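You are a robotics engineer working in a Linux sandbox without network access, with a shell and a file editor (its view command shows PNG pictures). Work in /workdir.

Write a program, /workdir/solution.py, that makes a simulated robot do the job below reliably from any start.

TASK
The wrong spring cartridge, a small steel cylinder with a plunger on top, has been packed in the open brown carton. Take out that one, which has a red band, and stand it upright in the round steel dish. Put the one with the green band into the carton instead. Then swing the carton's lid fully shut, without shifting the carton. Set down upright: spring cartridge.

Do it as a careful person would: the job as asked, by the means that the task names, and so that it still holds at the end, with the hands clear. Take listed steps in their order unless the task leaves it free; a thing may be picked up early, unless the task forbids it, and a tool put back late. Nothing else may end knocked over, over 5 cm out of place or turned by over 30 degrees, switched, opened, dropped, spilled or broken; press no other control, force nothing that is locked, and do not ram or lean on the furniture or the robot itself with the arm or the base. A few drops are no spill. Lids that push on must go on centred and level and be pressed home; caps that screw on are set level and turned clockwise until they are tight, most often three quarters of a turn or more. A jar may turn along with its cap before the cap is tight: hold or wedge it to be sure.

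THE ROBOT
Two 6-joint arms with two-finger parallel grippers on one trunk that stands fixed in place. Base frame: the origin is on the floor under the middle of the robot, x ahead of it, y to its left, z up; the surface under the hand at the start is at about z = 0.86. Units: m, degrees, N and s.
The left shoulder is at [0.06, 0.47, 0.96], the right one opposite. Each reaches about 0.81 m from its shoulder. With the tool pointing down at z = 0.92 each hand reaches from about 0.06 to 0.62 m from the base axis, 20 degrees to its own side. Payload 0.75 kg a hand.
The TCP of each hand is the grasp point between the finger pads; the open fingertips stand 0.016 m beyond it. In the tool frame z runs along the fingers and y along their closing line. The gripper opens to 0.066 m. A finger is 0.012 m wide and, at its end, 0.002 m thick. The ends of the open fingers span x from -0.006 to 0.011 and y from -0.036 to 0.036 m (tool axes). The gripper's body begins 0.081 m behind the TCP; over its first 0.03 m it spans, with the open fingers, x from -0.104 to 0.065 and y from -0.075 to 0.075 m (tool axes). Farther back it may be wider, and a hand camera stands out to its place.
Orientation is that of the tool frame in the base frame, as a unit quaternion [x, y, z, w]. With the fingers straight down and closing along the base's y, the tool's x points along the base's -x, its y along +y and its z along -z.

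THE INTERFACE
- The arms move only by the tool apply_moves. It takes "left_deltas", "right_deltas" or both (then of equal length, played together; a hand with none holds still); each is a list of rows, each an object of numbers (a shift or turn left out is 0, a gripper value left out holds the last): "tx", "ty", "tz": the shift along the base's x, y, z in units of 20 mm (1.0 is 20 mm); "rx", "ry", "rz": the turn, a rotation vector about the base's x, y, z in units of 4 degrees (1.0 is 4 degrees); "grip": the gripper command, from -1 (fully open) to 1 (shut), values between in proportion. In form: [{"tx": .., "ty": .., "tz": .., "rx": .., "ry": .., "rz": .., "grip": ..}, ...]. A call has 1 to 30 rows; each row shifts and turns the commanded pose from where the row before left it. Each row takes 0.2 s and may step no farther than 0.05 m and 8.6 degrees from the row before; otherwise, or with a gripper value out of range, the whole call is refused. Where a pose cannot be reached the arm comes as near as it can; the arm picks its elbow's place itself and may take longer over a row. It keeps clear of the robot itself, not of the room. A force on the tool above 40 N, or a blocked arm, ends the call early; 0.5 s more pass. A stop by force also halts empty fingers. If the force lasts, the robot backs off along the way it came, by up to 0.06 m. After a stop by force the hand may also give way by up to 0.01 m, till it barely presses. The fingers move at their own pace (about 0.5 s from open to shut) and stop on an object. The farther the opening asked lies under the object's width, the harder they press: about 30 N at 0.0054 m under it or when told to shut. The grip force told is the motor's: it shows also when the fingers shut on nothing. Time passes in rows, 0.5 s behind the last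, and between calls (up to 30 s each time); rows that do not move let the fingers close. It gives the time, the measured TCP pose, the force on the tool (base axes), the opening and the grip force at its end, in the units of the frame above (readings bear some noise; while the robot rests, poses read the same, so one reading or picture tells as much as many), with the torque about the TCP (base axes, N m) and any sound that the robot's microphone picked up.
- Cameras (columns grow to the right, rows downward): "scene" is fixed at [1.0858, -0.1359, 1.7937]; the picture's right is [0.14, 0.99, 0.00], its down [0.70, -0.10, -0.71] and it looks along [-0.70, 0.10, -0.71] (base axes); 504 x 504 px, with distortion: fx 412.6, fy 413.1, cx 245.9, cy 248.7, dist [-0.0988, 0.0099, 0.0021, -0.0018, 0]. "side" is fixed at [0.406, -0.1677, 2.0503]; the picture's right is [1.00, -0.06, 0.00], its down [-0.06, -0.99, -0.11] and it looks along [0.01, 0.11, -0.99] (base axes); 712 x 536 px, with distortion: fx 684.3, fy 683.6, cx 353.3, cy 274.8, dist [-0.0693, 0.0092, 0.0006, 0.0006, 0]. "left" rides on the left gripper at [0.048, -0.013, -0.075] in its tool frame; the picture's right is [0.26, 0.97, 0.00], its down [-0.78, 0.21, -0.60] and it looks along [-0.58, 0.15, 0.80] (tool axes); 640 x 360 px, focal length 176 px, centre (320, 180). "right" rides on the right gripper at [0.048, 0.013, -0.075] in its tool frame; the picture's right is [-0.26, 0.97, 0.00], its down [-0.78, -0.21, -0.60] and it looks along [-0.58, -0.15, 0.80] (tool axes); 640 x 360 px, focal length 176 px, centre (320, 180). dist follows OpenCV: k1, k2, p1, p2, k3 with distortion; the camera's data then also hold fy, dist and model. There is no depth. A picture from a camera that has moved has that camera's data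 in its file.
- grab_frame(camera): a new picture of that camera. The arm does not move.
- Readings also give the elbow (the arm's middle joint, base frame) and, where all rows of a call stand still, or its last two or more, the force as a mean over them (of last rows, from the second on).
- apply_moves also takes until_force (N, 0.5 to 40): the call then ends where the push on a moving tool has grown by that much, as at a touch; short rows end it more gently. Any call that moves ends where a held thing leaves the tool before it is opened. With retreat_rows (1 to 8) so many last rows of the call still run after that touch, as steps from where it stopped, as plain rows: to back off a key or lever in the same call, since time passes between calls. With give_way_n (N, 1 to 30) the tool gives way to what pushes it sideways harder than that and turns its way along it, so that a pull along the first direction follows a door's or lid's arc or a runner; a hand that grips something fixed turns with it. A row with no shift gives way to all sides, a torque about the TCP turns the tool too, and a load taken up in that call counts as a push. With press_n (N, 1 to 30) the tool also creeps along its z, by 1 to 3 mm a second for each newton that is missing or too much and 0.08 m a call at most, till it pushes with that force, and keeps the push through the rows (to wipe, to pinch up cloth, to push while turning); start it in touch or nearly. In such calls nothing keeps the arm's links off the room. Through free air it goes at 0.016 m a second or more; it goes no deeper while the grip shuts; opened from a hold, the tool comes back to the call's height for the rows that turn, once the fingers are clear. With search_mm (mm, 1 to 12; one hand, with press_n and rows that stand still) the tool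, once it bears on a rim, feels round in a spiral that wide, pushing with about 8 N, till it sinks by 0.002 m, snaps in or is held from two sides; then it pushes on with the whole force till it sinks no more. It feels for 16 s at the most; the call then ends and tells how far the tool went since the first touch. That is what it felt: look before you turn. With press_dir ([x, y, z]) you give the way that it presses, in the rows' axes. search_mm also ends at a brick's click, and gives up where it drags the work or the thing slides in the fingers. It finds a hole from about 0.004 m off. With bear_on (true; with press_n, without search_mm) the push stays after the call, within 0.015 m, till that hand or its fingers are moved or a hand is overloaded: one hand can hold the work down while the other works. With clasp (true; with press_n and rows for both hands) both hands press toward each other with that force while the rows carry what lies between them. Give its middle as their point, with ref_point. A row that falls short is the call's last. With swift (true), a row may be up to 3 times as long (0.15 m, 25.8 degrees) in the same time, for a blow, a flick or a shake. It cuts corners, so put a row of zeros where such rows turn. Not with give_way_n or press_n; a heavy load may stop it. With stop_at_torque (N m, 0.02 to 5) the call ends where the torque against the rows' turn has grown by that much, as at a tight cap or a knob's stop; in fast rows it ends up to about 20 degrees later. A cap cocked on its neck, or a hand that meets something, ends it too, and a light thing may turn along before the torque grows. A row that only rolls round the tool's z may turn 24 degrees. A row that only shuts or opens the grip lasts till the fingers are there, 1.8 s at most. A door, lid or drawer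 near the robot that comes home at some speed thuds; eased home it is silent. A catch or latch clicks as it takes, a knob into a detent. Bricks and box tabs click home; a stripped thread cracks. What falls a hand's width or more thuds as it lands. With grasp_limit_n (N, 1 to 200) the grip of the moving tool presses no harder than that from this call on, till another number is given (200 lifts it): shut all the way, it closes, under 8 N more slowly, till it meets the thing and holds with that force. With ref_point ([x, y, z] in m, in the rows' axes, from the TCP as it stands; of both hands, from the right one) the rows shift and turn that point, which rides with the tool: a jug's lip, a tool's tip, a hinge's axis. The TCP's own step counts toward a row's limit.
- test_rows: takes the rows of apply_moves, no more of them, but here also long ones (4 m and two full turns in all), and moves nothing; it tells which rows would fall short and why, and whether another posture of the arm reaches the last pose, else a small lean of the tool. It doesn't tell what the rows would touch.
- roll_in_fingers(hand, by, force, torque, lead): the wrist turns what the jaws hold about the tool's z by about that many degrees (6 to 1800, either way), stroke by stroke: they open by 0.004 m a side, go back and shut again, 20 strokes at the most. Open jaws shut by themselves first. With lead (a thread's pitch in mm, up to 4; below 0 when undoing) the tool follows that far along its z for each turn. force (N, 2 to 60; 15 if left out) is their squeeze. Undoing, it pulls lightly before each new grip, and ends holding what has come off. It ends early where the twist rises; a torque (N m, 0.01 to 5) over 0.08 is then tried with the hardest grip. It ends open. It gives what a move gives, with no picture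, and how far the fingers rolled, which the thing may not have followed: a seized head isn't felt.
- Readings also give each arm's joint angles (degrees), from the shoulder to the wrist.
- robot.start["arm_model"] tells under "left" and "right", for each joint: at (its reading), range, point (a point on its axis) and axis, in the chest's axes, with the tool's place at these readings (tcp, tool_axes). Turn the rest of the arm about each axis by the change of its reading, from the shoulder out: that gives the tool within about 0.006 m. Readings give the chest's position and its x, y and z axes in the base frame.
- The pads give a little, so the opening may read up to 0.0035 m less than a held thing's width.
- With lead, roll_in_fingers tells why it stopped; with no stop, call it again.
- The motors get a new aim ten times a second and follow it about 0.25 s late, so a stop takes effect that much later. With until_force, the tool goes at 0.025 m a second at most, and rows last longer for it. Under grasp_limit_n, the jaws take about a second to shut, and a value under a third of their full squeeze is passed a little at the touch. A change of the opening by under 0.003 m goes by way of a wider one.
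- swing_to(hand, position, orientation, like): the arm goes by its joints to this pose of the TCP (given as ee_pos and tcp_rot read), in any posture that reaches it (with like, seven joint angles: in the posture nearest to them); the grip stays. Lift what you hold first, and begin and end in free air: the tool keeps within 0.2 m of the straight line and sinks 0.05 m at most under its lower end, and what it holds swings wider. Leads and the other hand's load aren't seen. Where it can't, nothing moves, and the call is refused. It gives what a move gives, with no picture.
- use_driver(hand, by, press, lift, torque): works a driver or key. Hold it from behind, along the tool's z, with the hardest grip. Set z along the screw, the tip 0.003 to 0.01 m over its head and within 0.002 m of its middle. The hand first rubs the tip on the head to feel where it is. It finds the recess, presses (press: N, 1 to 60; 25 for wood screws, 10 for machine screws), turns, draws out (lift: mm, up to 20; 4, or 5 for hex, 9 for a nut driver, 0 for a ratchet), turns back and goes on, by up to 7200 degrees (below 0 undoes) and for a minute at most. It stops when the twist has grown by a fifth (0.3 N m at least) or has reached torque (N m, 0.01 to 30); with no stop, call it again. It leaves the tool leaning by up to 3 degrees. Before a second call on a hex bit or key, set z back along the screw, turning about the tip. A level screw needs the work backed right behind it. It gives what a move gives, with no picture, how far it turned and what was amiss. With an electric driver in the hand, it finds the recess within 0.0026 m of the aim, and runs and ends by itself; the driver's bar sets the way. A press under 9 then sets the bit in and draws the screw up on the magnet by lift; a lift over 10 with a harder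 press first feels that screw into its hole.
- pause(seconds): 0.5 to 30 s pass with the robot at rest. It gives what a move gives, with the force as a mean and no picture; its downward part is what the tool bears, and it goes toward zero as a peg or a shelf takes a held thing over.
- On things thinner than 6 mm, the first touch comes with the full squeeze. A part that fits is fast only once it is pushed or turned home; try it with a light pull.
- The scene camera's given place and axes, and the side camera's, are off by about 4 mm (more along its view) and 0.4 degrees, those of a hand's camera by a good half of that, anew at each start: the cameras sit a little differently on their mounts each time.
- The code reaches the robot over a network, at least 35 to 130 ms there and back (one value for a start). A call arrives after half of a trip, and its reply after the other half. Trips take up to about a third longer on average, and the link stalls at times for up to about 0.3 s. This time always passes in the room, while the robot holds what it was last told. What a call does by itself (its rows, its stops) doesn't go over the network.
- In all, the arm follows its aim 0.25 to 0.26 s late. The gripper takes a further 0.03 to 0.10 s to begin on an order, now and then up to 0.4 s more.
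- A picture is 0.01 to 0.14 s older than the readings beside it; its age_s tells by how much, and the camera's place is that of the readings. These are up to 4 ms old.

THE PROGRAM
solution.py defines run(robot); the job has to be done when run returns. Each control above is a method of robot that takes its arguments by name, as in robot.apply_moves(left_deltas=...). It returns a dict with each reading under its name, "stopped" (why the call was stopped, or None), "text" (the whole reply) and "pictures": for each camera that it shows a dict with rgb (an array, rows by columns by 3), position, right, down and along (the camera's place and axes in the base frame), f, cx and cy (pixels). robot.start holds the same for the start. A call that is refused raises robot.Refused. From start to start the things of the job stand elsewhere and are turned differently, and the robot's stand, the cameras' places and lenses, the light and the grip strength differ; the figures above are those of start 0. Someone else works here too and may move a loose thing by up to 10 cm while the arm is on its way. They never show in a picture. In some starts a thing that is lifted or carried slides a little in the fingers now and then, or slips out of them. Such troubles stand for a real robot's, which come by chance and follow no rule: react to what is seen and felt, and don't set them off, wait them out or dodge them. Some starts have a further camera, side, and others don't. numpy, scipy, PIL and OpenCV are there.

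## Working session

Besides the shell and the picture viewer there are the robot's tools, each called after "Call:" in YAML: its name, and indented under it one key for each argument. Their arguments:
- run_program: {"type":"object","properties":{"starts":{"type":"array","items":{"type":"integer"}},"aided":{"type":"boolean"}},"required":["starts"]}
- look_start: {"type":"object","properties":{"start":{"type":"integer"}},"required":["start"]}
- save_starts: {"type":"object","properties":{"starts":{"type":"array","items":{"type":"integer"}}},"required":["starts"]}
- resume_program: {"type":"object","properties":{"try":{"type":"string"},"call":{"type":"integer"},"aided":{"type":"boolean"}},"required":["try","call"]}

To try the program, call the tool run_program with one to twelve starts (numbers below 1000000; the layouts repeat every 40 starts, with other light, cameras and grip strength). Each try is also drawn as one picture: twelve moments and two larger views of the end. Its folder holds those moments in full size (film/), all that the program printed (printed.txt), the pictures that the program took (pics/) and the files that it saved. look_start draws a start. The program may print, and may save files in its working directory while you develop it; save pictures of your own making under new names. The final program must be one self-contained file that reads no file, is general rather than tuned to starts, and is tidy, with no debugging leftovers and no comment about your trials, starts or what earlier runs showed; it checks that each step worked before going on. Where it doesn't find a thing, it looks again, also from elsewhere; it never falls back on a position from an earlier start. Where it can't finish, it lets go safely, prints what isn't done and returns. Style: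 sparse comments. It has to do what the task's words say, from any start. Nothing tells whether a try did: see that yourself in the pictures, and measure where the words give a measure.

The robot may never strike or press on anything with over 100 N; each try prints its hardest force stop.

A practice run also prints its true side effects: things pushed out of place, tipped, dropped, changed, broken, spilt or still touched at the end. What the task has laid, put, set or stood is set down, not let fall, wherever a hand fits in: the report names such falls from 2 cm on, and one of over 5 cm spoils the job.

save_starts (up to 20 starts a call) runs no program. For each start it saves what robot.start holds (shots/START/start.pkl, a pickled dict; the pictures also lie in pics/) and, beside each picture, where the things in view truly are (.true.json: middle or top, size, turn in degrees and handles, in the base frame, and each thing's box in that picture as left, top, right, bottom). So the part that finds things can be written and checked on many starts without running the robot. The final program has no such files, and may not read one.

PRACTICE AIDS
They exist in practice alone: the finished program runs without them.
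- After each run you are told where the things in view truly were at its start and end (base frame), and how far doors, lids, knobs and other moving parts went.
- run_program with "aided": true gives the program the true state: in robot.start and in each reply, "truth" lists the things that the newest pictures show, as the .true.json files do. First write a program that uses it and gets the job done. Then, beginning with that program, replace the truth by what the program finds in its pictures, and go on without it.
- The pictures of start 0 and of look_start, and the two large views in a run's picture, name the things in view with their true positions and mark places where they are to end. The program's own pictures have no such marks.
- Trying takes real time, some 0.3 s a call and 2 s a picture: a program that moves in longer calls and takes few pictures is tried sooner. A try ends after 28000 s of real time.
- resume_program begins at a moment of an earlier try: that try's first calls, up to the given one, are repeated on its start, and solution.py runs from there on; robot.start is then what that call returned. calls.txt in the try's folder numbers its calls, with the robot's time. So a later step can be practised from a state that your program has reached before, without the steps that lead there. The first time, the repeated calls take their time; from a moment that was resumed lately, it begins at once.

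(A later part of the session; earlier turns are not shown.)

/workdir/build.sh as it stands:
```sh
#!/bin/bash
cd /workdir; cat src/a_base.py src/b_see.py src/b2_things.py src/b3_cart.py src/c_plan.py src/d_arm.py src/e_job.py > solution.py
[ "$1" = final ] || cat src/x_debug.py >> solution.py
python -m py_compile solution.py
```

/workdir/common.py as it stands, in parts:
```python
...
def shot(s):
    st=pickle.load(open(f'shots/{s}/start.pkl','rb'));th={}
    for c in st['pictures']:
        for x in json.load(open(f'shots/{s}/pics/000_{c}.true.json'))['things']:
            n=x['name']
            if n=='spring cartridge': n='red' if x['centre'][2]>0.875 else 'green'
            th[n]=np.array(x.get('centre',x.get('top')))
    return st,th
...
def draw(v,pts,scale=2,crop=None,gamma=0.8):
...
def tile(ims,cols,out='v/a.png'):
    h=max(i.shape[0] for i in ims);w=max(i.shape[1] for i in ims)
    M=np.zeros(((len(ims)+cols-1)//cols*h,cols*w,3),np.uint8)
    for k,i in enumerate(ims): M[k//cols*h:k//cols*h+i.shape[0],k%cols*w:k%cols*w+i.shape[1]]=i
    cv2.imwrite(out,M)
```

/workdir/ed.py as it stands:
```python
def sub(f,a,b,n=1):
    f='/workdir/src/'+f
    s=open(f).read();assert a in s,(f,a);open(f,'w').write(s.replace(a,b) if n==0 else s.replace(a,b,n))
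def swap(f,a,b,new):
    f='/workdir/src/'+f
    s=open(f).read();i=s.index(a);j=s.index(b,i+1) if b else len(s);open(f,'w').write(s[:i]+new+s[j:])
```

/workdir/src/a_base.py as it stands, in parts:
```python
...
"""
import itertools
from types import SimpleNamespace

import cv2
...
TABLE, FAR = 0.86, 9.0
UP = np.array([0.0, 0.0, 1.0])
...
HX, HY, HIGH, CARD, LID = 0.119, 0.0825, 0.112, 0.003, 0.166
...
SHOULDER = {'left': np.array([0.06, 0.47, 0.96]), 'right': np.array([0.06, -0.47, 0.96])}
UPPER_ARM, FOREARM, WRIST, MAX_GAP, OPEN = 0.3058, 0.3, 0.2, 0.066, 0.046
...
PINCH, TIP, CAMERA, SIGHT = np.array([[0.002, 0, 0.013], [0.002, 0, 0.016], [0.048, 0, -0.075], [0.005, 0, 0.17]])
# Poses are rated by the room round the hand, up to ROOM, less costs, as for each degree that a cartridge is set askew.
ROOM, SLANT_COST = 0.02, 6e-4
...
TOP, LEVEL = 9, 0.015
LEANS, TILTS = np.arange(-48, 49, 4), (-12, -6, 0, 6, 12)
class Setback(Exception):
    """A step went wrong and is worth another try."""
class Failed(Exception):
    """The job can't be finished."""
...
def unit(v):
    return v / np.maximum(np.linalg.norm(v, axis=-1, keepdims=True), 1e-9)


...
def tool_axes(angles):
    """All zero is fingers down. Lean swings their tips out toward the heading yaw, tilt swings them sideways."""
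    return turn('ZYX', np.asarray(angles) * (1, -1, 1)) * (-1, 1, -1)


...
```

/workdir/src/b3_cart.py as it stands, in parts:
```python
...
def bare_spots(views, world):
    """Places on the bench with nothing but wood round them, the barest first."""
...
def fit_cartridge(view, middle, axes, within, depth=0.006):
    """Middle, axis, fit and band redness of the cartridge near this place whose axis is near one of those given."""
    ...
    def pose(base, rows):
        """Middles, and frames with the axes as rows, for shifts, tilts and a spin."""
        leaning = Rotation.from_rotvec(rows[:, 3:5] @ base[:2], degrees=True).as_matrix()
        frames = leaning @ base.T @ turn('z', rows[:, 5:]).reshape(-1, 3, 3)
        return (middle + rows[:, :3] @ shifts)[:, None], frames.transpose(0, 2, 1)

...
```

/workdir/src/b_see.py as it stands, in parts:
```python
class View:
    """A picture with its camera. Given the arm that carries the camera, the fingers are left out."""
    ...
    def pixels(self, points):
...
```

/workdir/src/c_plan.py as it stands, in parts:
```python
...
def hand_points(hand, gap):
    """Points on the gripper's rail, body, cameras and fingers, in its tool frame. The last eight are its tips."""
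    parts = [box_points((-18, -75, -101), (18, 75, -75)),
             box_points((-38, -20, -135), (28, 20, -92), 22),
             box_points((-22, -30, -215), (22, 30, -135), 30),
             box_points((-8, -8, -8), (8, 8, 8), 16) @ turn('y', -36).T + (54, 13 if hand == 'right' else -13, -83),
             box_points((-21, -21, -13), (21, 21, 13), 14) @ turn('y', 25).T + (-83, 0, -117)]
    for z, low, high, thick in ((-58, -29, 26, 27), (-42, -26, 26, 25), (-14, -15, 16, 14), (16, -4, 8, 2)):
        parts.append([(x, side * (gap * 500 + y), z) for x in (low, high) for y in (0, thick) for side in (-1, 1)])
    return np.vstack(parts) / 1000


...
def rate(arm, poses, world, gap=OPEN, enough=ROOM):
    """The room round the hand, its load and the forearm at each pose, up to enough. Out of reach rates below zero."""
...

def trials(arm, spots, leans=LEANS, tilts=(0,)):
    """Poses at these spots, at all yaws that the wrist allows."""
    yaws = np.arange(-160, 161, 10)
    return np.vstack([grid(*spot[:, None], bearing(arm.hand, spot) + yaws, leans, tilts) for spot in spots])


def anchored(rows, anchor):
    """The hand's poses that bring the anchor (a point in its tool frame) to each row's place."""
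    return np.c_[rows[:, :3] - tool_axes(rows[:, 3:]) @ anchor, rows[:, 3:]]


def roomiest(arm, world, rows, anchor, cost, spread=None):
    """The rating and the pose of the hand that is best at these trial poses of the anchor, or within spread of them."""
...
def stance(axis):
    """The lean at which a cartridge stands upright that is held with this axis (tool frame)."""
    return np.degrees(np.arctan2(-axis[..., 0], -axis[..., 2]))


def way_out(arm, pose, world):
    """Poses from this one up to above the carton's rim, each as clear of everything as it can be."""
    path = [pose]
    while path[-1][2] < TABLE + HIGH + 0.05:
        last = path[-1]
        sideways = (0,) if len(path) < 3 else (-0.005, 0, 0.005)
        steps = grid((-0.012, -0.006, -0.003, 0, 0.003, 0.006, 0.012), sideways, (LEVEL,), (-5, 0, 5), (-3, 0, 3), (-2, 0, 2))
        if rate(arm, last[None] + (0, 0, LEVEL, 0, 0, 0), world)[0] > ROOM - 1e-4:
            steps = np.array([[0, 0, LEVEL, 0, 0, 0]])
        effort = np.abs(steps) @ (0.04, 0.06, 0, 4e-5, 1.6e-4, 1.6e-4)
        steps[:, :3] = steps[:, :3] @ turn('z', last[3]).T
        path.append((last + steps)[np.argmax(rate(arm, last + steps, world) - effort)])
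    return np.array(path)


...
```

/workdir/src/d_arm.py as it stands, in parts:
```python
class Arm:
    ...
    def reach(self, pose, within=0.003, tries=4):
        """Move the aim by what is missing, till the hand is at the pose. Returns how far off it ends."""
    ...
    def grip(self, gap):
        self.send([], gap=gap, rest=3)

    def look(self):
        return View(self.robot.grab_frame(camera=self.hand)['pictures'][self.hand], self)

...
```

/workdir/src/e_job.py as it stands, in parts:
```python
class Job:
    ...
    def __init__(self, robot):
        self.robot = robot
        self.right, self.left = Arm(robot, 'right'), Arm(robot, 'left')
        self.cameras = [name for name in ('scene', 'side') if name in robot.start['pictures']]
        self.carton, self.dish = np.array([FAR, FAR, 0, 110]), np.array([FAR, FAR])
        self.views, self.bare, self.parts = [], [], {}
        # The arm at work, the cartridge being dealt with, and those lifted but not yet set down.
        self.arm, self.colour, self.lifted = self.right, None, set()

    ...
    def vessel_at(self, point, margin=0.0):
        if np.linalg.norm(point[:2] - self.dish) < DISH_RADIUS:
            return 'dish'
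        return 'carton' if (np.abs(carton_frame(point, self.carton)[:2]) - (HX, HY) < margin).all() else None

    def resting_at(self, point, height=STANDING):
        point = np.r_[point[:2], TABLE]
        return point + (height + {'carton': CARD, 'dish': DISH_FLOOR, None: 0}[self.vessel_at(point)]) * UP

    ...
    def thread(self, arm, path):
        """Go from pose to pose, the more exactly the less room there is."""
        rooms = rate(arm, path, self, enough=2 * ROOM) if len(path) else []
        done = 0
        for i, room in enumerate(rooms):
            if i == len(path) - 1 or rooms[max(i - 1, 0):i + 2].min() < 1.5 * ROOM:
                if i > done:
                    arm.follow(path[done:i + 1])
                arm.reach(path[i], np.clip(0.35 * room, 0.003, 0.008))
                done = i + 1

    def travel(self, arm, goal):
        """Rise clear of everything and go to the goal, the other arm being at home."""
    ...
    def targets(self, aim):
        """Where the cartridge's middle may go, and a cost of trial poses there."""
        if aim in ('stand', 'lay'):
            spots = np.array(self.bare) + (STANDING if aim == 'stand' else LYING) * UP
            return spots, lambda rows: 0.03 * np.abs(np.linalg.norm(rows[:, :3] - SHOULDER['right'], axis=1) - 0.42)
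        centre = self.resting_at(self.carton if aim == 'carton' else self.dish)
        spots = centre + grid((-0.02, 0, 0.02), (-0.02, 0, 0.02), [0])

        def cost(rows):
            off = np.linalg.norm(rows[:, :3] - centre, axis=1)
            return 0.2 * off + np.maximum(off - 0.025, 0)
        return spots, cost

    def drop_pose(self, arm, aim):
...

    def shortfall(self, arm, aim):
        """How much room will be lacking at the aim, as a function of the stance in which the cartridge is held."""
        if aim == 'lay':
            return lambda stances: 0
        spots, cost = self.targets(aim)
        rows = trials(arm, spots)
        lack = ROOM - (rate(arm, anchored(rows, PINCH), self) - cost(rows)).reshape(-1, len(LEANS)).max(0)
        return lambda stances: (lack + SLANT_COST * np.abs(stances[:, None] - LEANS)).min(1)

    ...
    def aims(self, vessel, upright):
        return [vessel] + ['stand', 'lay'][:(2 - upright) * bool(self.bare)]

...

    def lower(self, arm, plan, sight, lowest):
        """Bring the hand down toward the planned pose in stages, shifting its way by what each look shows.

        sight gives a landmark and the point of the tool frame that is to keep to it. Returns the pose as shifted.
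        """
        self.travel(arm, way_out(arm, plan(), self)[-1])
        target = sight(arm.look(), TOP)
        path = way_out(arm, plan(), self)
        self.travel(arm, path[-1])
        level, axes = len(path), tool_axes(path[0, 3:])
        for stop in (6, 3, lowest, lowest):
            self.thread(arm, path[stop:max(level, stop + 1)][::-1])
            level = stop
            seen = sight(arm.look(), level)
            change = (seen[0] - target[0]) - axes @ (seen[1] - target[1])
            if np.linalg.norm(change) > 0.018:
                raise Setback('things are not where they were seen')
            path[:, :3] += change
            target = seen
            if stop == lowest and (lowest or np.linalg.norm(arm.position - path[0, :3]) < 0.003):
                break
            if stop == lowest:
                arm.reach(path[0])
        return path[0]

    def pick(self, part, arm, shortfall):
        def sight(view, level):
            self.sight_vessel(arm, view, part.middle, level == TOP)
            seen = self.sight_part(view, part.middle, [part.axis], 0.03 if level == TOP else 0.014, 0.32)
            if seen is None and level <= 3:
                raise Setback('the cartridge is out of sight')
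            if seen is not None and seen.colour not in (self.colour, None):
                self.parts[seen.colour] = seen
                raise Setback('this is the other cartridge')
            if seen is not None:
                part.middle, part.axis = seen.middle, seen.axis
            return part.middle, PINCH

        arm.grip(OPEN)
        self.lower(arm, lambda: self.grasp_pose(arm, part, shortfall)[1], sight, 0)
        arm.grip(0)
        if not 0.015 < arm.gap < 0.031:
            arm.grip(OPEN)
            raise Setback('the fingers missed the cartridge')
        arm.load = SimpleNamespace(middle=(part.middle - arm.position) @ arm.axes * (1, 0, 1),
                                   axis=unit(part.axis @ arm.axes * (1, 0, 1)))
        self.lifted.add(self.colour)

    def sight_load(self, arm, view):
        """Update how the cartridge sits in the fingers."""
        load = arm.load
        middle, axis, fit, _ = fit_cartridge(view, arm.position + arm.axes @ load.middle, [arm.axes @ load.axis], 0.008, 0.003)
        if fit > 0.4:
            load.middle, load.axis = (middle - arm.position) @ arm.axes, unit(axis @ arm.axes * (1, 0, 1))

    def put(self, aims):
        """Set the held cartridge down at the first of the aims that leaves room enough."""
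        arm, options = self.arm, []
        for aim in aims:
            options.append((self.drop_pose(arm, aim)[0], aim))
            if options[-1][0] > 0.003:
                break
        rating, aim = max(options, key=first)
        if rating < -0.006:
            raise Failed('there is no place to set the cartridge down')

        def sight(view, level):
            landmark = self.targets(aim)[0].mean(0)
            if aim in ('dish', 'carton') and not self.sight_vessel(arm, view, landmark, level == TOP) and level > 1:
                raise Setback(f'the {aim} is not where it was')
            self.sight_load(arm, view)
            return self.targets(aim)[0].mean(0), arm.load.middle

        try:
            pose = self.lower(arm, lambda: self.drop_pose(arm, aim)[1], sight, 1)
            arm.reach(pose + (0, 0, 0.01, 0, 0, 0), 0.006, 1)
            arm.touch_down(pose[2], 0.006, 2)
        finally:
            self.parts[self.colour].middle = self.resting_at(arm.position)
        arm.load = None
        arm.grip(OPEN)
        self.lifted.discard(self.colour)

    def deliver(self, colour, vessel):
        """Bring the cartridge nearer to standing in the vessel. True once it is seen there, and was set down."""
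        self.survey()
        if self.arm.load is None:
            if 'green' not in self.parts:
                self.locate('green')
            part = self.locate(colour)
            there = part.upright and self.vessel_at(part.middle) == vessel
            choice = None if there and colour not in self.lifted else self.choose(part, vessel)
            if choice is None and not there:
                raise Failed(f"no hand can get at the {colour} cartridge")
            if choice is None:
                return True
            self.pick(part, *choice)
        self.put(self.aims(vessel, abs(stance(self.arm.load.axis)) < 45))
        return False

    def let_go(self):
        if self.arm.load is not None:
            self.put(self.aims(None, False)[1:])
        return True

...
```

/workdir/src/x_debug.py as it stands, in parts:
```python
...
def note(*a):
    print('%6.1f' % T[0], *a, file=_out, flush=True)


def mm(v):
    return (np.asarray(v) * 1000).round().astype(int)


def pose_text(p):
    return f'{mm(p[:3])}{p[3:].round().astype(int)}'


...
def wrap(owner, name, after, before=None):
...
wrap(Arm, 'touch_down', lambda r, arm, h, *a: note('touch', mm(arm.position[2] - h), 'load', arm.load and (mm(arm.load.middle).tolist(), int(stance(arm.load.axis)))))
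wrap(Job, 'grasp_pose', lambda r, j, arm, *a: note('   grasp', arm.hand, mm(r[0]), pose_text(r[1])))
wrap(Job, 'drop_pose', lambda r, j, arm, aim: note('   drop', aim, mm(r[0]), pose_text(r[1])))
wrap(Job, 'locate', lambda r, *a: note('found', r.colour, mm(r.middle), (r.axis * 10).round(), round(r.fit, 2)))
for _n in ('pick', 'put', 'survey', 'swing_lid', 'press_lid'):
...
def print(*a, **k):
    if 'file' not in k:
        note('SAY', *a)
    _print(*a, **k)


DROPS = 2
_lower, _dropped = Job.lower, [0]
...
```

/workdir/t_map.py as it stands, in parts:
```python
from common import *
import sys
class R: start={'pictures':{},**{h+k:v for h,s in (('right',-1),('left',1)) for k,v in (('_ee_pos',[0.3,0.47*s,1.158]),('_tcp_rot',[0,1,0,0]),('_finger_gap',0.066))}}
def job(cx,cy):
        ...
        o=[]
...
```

```bash
cd /workdir && python - <<'E'
from ed import *
sub('a_base.py','''# Poses are rated by''','''# A cartridge is held by its body or, where room is short, this much higher by the plunger's head.
HOLDS = (0.0, 0.018)
# Poses are rated by''')
sub('c_plan.py','''    for z, low, high, thick in ((-58, -29, 26, 27), (-42, -26, 26, 25), (-14, -15, 16, 14), (16, -4, 8, 2)):''',
'''    for z, low, high, thick in ((-58, -29, 26, 27), (-42, -26, 26, 25), (-28, -21, 21, 20), (-14, -15, 16, 14),
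                                (1, -10, 12, 8), (16, -4, 8, 2)):''')
sub('c_plan.py','''    """Poses from this one up to above the carton's rim, each as clear of everything as it can be."""
    path = [pose]
    while path[-1][2] < TABLE + HIGH + 0.05:''','''    """Poses from this one up to where even a load that has slid down clears the carton, each as roomy as it can be."""
    path = [pose]
    while path[-1][2] < TABLE + HIGH + (0.05 if arm.load is None else 0.075):''')
sub('e_job.py','''                arm.reach(path[i], np.clip(0.35 * room, 0.003, 0.008))
''','''                if arm.reach(path[i], np.clip(0.35 * room, 0.003, 0.008)) > 0.008 and path[-1, 2] < height:
                    raise Setback('the hand is held up')
''')
sub('e_job.py','''        done = 0
''','''        done, height = 0, arm.pose[2] + 0.001
''')
swap('e_job.py','''            return spots, lambda rows: 0.03 * np.abs(np.linalg''','''        centre = self.resting_at(self.carton if''','''            return spots, lambda rows: 0.03 * np.abs(farthest_shoulder(rows[:, :3]) - 0.5)
''')
swap('e_job.py','    def shortfall(','    def lower(','''    def shortfall(self, arm, aim, hold):
        """How much room will be lacking at the aim, as a function of the stance in which the cartridge is held."""
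        if aim == 'lay':
            return lambda stances: 0
        spots, cost = self.targets(aim)
        rows = trials(arm, spots)
        rooms = rate(arm, anchored(rows, PINCH) + (0, 0, hold, 0, 0, 0), self) - cost(rows)
        lack = ROOM - rooms.reshape(-1, len(LEANS)).max(0)
        return lambda stances: (lack + SLANT_COST * np.abs(stances[:, None] - LEANS)).min(1)

    def grasp_pose(self, arm, part, hold, shortfall):
        spot = part.middle + hold * UP

        def cost(rows):
            axes = tool_axes(rows[:, 3:])
            held = part.axis @ axes
            skew = np.degrees(np.arcsin(np.abs(held[:, 1])))
            off = np.abs(np.einsum('ij,ijk->ik', rows[:, :3] - spot, axes))
            return (shortfall(stance(held)) + 3e-4 * skew + 2e-3 * np.maximum(skew - (14 if part.upright else 25), 0)
                    + off @ (3, 0.6, 3) + 2 * np.maximum(off[:, 1] - 0.007, 0) + np.abs(rows[:, 4:]) @ (4e-5, 6e-5))

        rows = trials(arm, [spot], LEANS, TILTS if part.upright else 2 * np.array(TILTS))
        return roomiest(arm, self, rows, PINCH - 0.004 * UP * (not part.upright), cost, (0.002, 0.002, 0, 5, 2, 3))

    def choose(self, part, vessel):
        """The arm, its grasp planner and the directest aim that leave room enough, or None."""
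        handy = part.upright and self.vessel_at(part.middle) is None and farthest_shoulder(part.middle) < 0.6
        options = []
        for aim in [vessel] + ['stand', 'lay'][:(2 - part.upright - handy) * bool(self.bare)]:
            for hold, arm in itertools.product(HOLDS[:1 + part.upright], (self.right, self.left)):
                plan = partial(self.grasp_pose, arm, part, hold, self.shortfall(arm, aim, hold))
                options.append((plan()[0] - 0.002 * (hold > 0), arm, plan, aim))
                if options[-1][0] > 0.007:
                    break
            if max(options, key=first)[0] > 0.002:
                break
        rating, *choice = max(options, key=first)
        return choice if rating > -0.006 else None

''')
sub('e_job.py','''        self.travel(arm, way_out(arm, plan(), self)[-1])
        target = sight(arm.look(), TOP)
        path = way_out(arm, plan(), self)''','''        self.travel(arm, way_out(arm, plan()[1], self)[-1])
        target = sight(arm.look(), TOP)
        path = way_out(arm, plan()[1], self)''')
sub('e_job.py','if np.linalg.norm(change) > 0.018:','if np.linalg.norm(change) > 0.015:')
sub('e_job.py','def pick(self, part, arm, shortfall):','def pick(self, part, arm, plan, aim):')
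sub('e_job.py','self.lower(arm, lambda: self.grasp_pose(arm, part, shortfall)[1], sight, 0)','self.lower(arm, plan, sight, 0)')
sub('e_job.py','if not 0.015 < arm.gap < 0.031:','if not 0.009 < arm.gap < 0.031:')
sub('e_job.py','''axis=unit(part.axis @ arm.axes * (1, 0, 1)))
        self.lifted''','''axis=unit(part.axis @ arm.axes * (1, 0, 1)), aim=aim)
        self.lifted''')
swap('e_job.py','    def sight_load(','        def sight(view, level):\n            landmark','''    def sight_load(self, arm, view):
        """Update how the cartridge sits in the fingers, in which it may have slid."""
        load = arm.load
        for slide in (0, 0.008, 0.016, 0.024):
            guess = arm.position + arm.axes @ load.middle - slide * UP
            found = fit_cartridge(view, guess, [arm.axes @ load.axis], 0.006, 0.003)
            best = found if slide == 0 or found[2] > best[2] + 0.03 else best
            if best[2] > 0.6:
                break
        middle, axis, fit, _ = best
        if fit > 0.4:
            load.middle, load.axis = (middle - arm.position) @ arm.axes, unit(axis @ arm.axes * (1, 0, 1))

    def put(self, aim):
        """Set the held cartridge down at the aim or, where there is no room for that, on the bench."""
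        arm, options = self.arm, []
        for aim in [aim] + ['stand', 'lay'] * bool(self.bare):
            options.append((self.drop_pose(arm, aim)[0], aim))
            if options[-1][0] > -0.003:
                break
        rating, aim = max(options, key=first)
        if rating < -0.008:
            raise Failed('there is no place to set the cartridge down')

''')
sub('e_job.py','pose = self.lower(arm, lambda: self.drop_pose(arm, aim)[1], sight, 1)','pose = self.lower(arm, partial(self.drop_pose, arm, aim), sight, 1)')
sub('e_job.py','self.put(self.aims(vessel, abs(stance(self.arm.load.axis)) < 45))','self.put(self.arm.load.aim)')
sub('e_job.py','''            self.put(self.aims(None, False)[1:])''','''            self.put('stand' if self.bare else 'dish')''')
sub('a_base.py','import itertools\n','import itertools\nfrom functools import partial\n')
sub('c_plan.py','def trials(','''def farthest_shoulder(points):
    return np.maximum(*(np.linalg.norm(points - shoulder, axis=-1) for shoulder in SHOULDER.values()))


def trials(''')
sub('x_debug.py','DROPS = 2','DROPS = 0')
sub('x_debug.py',"way_out(arm, plan(), self)","way_out(arm, plan()[1], self)")
sub('x_debug.py',"lambda r, j, arm, *a: note('   grasp', arm.hand, mm(r[0]), pose_text(r[1]))","lambda r, j, arm, part, hold, s: note('   grasp', arm.hand, hold, mm(r[0]), pose_text(r[1]))")
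sub('x_debug.py',"wrap(Job, 'locate'","wrap(Job, 'choose', lambda r, *a: note('choose', r and (r[0].hand[0], 'head' if r[1].args[2] else 'body', r[2], mm(r[1]()[0]))))\nwrap(Job, 'locate'")
E
./build.sh; cat > t_ch.py <<'E'
from t_map import *
for s in map(int,sys.argv[1:]):
    st,th=shot(s);j=job(*th['parts carton'][:2]);j.dish=th['dish'][:2]
    j.views=[View(st['pictures'][c]) for c in ('scene','side') if c in st['pictures']];j.bare=bare_spots(j.views,j)
    P={c:SimpleNamespace(middle=j.resting_at(th[c]),axis=UP,upright=True) for c in ('red','green')};j.parts=P;o=[]
    for c,v in (('red','dish'),('green','carton')):
        j.colour=c
        for k in range(3):
            r=j.choose(P[c],v)
            if r is None: o.append('NONE');break
            arm,plan,aim=r;rt,pose=plan()
            A=tool_axes(pose[3:]);arm.load=SimpleNamespace(middle=(P[c].middle-pose[:3])@A*(1,0,1),axis=unit(UP@A*(1,0,1)))
            r2,p2=j.drop_pose(arm,aim);P[c].middle=j.resting_at(p2[:3]+tool_axes(p2[3:])@arm.load.middle);arm.load=None
            o.append(f"{c[0]}:{arm.hand[0]}{'H' if plan.args[2] else 'B'} {rt*1000:.0f} {pose[3:].round().astype(int)}>{aim} {r2*1000:.0f}"+(f" {P[c].middle[:2]}" if aim!=v else ''))
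            if aim==v: break
    print(s,j.carton[:2].round(2),' | '.join(o),flush=True)
E
export OMP_NUM_THREADS=1; (python t_ch.py $(seq 0 19) > o1 2>&1 &  python t_ch.py $(seq 20 39) > o2 2>&1; wait); cat o1 o2
```

```text
0 [ 0.5 -0.1] r:rB 15 [-50   0   0]>dish 20 | g:rB 16 [-4  0  0]>carton 16
1 [0.45 0.05] r:rH 8 [ 57  20 -10]>dish 20 | g:rB 6 [-5 24  0]>carton 10
2 [ 0.45 -0.05] r:rB 15 [-113    1    0]>dish 20 | g:rB 15 [88  4  0]>carton 16
3 [ 0.5  -0.05] r:rB 12 [-57   4  11]>dish 20 | g:rB 11 [ 2 20  0]>carton 13
4 [0.45 0.  ] r:rB 12 [-57   5  11]>dish 20 | g:rB 12 [-4 20  0]>carton 13
5 [0.55 0.05] r:lB -3 [ 0 36  0]>stand 14 [ 0.39 -0.11] | r:rB 20 [-3  8  0]>dish 20 | g:rB 15 [-2  0  0]>stand 15 [ 0.39 -0.11] | g:rB 15 [7 0 0]>stand 15 [ 0.39 -0.11] | g:rB 15 [7 0 0]>stand 15 [ 0.39 -0.11]
6 [ 0.45 -0.05] r:rB 15 [-113    1    0]>dish 20 | g:rB 15 [-3  8  0]>carton 15
7 [0.45 0.05] r:rH 8 [ 57  20 -10]>dish 20 | g:rB 6 [ 2 24  0]>carton 10
8 [ 0.5  -0.05] r:rB 12 [-57   4  11]>dish 20 | g:rB 10 [91 20  0]>carton 13
9 [0.5 0. ] r:rH 10 [ 56  19 -10]>dish 20 | g:rH 9 [ 1 24  0]>carton 14
10 [ 0.5 -0.1] r:rB 15 [-50   0   0]>dish 20 | g:rB 16 [14  0  0]>carton 16
11 [ 0.5 -0.1] r:rB 15 [-50   0   0]>dish 20 | g:rB 16 [-3  0  0]>carton 16
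12 [ 0.45 -0.05] r:rB 15 [-113    1    0]>dish 20 | g:rB 16 [-2  0  0]>carton 16
13 [ 0.45 -0.05] r:rB 15 [-113    1    0]>dish 20 | g:rB 14 [90  8  0]>carton 15
14 [ 0.45 -0.05] r:rB 15 [-113    1    0]>dish 20 | g:rB 16 [-11   0   0]>carton 16
15 [ 0.45 -0.05] r:rB 15 [-113    1    0]>dish 20 | g:rB 16 [-1  0  0]>carton 16
16 [ 0.45 -0.05] r:rB 15 [-113    1    0]>dish 20 | g:rB 16 [2 0 0]>carton 16
17 [ 0.45 -0.05] r:rB 15 [-113    1    0]>dish 20 | g:rB 16 [1 0 0]>carton 16
18 [0.45 0.  ] r:rB 12 [-57   5  11]>dish 20 | g:rB 12 [-1 20  0]>carton 13
19 [0.5 0. ] r:rH 10 [ 56  19 -10]>dish 20 | g:rH 9 [ 1 24  0]>carton 14
20 [ 0.45 -0.05] r:rB 15 [-113    1    0]>dish 20 | g:rB 16 [3 0 0]>carton 16
21 [ 0.45 -0.05] r:rB 15 [-113    1    0]>dish 20 | g:rB 16 [0 0 0]>carton 16
22 [ 0.45 -0.05] r:rB 15 [-113    1    0]>dish 20 | g:rB 16 [-1  0  0]>carton 16
23 [ 0.45 -0.05] r:rB 15 [-113    1    0]>dish 20 | g:rB 16 [5 0 0]>carton 16
24 [ 0.45 -0.1 ] r:rB 17 [-114    4   -5]>dish 20 | g:rB 15 [61 12  0]>carton 16
25 [ 0.45 -0.05] r:rB 15 [-113    1    0]>dish 20 | g:rB 15 [36  4  0]>carton 16
26 [ 0.5 -0.1] r:rB 15 [-50   0   0]>dish 20 | g:rB 16 [3 0 0]>carton 16
27 [0.45 0.  ] r:rB 12 [-57   5  11]>dish 20 | g:rB 12 [-2 20  0]>carton 13
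28 [ 0.45 -0.05] r:rB 15 [-113    1    0]>dish 20 | g:rB 16 [4 0 0]>carton 16
29 [ 0.45 -0.05] r:rB 15 [-113    1    0]>dish 20 | g:rB 15 [32  8  0]>carton 15
30 [ 0.45 -0.1 ] r:rB 17 [-114    4   -5]>dish 20 | g:rB 18 [3 4 0]>carton 18
31 [ 0.45 -0.05] r:rB 15 [-113    1    0]>dish 20 | g:rB 16 [0 0 0]>carton 16
32 [ 0.5  -0.05] r:rB 12 [-57   4  11]>dish 20 | g:rB 11 [ 5 20  0]>carton 13
33 [ 0.45 -0.05] r:rB 15 [-113    1    0]>dish 20 | g:rB 16 [2 0 0]>carton 16
34 [ 0.45 -0.05] r:rB 15 [-113    1    0]>dish 20 | g:rB 16 [3 0 0]>carton 16
35 [ 0.5  -0.05] r:rB 12 [-57   4  11]>dish 20 | g:rB 11 [-5 20  0]>carton 13
36 [ 0.5  -0.05] r:rB 12 [-57   4  11]>dish 20 | g:rB 11 [ 2 20  0]>carton 13
37 [ 0.45 -0.05] r:rB 15 [-113    1    0]>dish 20 | g:rB 16 [28  4  0]>carton 16
38 [ 0.45 -0.05] r:rB 15 [-113    1    0]>dish 20 | g:rB 16 [2 0 0]>carton 16
39 [ 0.45 -0.1 ] r:rB 17 [-114    4   -5]>dish 20 | g:rB 18 [2 4 0]>carton 18
```

```bash
cd /workdir && cat > t_b5.py <<'E'
from t_map import *
ims=[]
for s in map(int,sys.argv[1:]):
    st,th=shot(s);j=job(*th['parts carton'][:2]);j.dish=th['dish'][:2]
    j.views=[View(st['pictures'][c]) for c in ('scene','side') if c in st['pictures']];b=bare_spots(j.views,j)
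    print(s,np.array(b)[:,:2].round(2).tolist(),{k:v.round(2) for k,v in th.items()})
    for v in j.views:
        im=draw(v,[],1)
        for p in v.pixels(np.array(b)): cv2.circle(im,tuple(p.round().astype(int).tolist()),3,(0,255,255),-1)
        ims.append(im)
tile(ims,2)
E
OMP_NUM_THREADS=1 python t_b5.py 5
```

```text
5 [[0.46, -0.39], [0.46, -0.35], [0.5, -0.42], [0.43, -0.43], [0.5, -0.32], [0.45, -0.3], [0.51, -0.38], [0.42, -0.38], [0.42, -0.34], [0.4, -0.46], [0.47, -0.46], [0.53, -0.46], [0.44, -0.26], [0.39, -0.11], [0.54, -0.29], [0.39, -0.42], [0.39, -0.16], [0.54, -0.41], [0.54, -0.35], [0.49, -0.28], [0.4, -0.29], [0.42, -0.21], [0.37, -0.37], [0.37, -0.33]] {'red': array([0.55, 0.05, 0.88]), 'dish': array([ 0.55, -0.14,  0.87]), 'green': array([ 0.36, -0.24,  0.87]), 'parts carton': array([0.55, 0.05, 0.92]), 'carton lid': array([0.55, 0.16, 1.05]), 'cartridge plunger': array([ 0.36, -0.24,  0.89]), 'carton tuck flap': array([0.55, 0.18, 1.13]), 'lifting lever': array([0.68, 0.32, 1.04]), 'gauge zero key': array([0.68, 0.38, 0.98]), 'gauge spindle': array([0.69, 0.38, 1.  ])}
```

View /workdir/v/a.png

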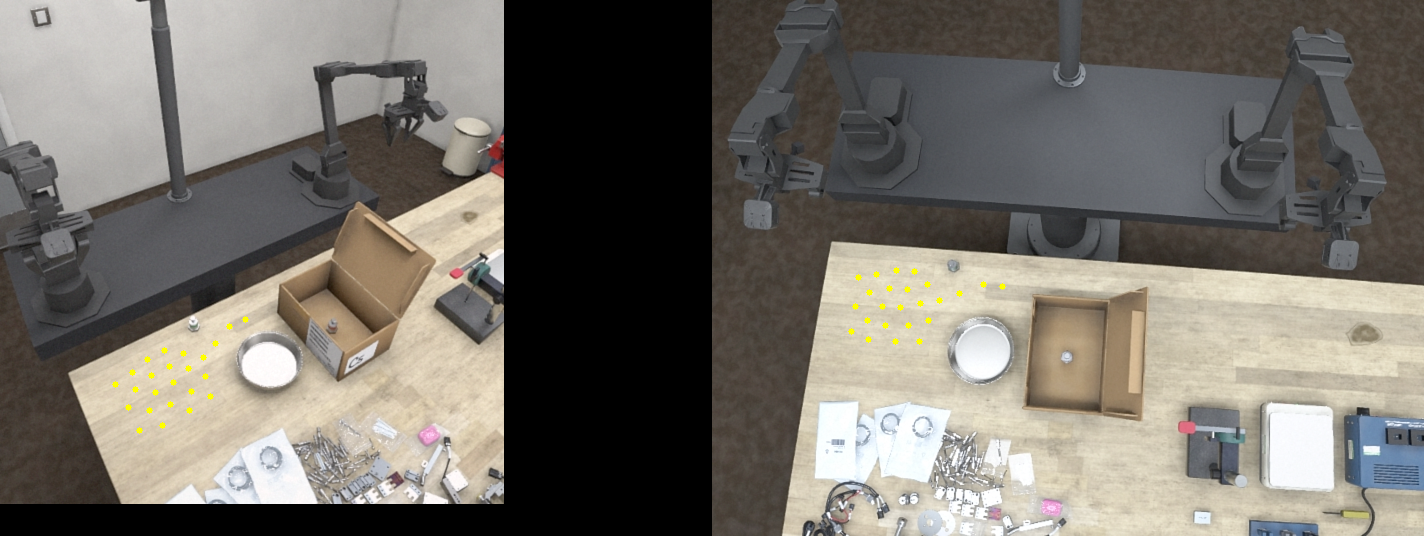

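```bash
cd /workdir && python - <<'E'
from ed import *
sub('e_job.py',"handy = part.upright and self.vessel_at(part.middle) is None and farthest_shoulder(part.middle) < 0.6\n        options = []\n        for aim in [vessel] + ['stand', 'lay'][:(2 - part.upright - handy) * bool(self.bare)]:",
"detours = ['stand'] * (self.last_aim != 'stand') if part.upright else ['stand', 'lay']\n        options = []\n        for aim in [vessel] + detours * bool(self.bare):")
sub('e_job.py',"self.arm, self.colour, self.lifted = self.right, None, set()","self.arm, self.colour, self.lifted, self.last_aim = self.right, None, set(), None")
sub('e_job.py',"        arm.load = None\n        arm.grip(OPEN)","        arm.load, self.last_aim = None, aim\n        arm.grip(OPEN)")
sub('e_job.py',"return choice if rating > -0.006 else None","return choice if rating > -0.01 else None")
E
./build.sh; OMP_NUM_THREADS=1 python t_ch.py 5
```

```text
5 [0.55 0.05] r:lB -3 [ 0 36  0]>stand 14 [ 0.39 -0.11] | r:rB 20 [-3  8  0]>dish 20 | g:rB 15 [-2  0  0]>stand 15 [ 0.39 -0.11] | g:rB 15 [7 0 0]>stand 15 [ 0.39 -0.11] | g:rB 15 [7 0 0]>stand 15 [ 0.39 -0.11]
```

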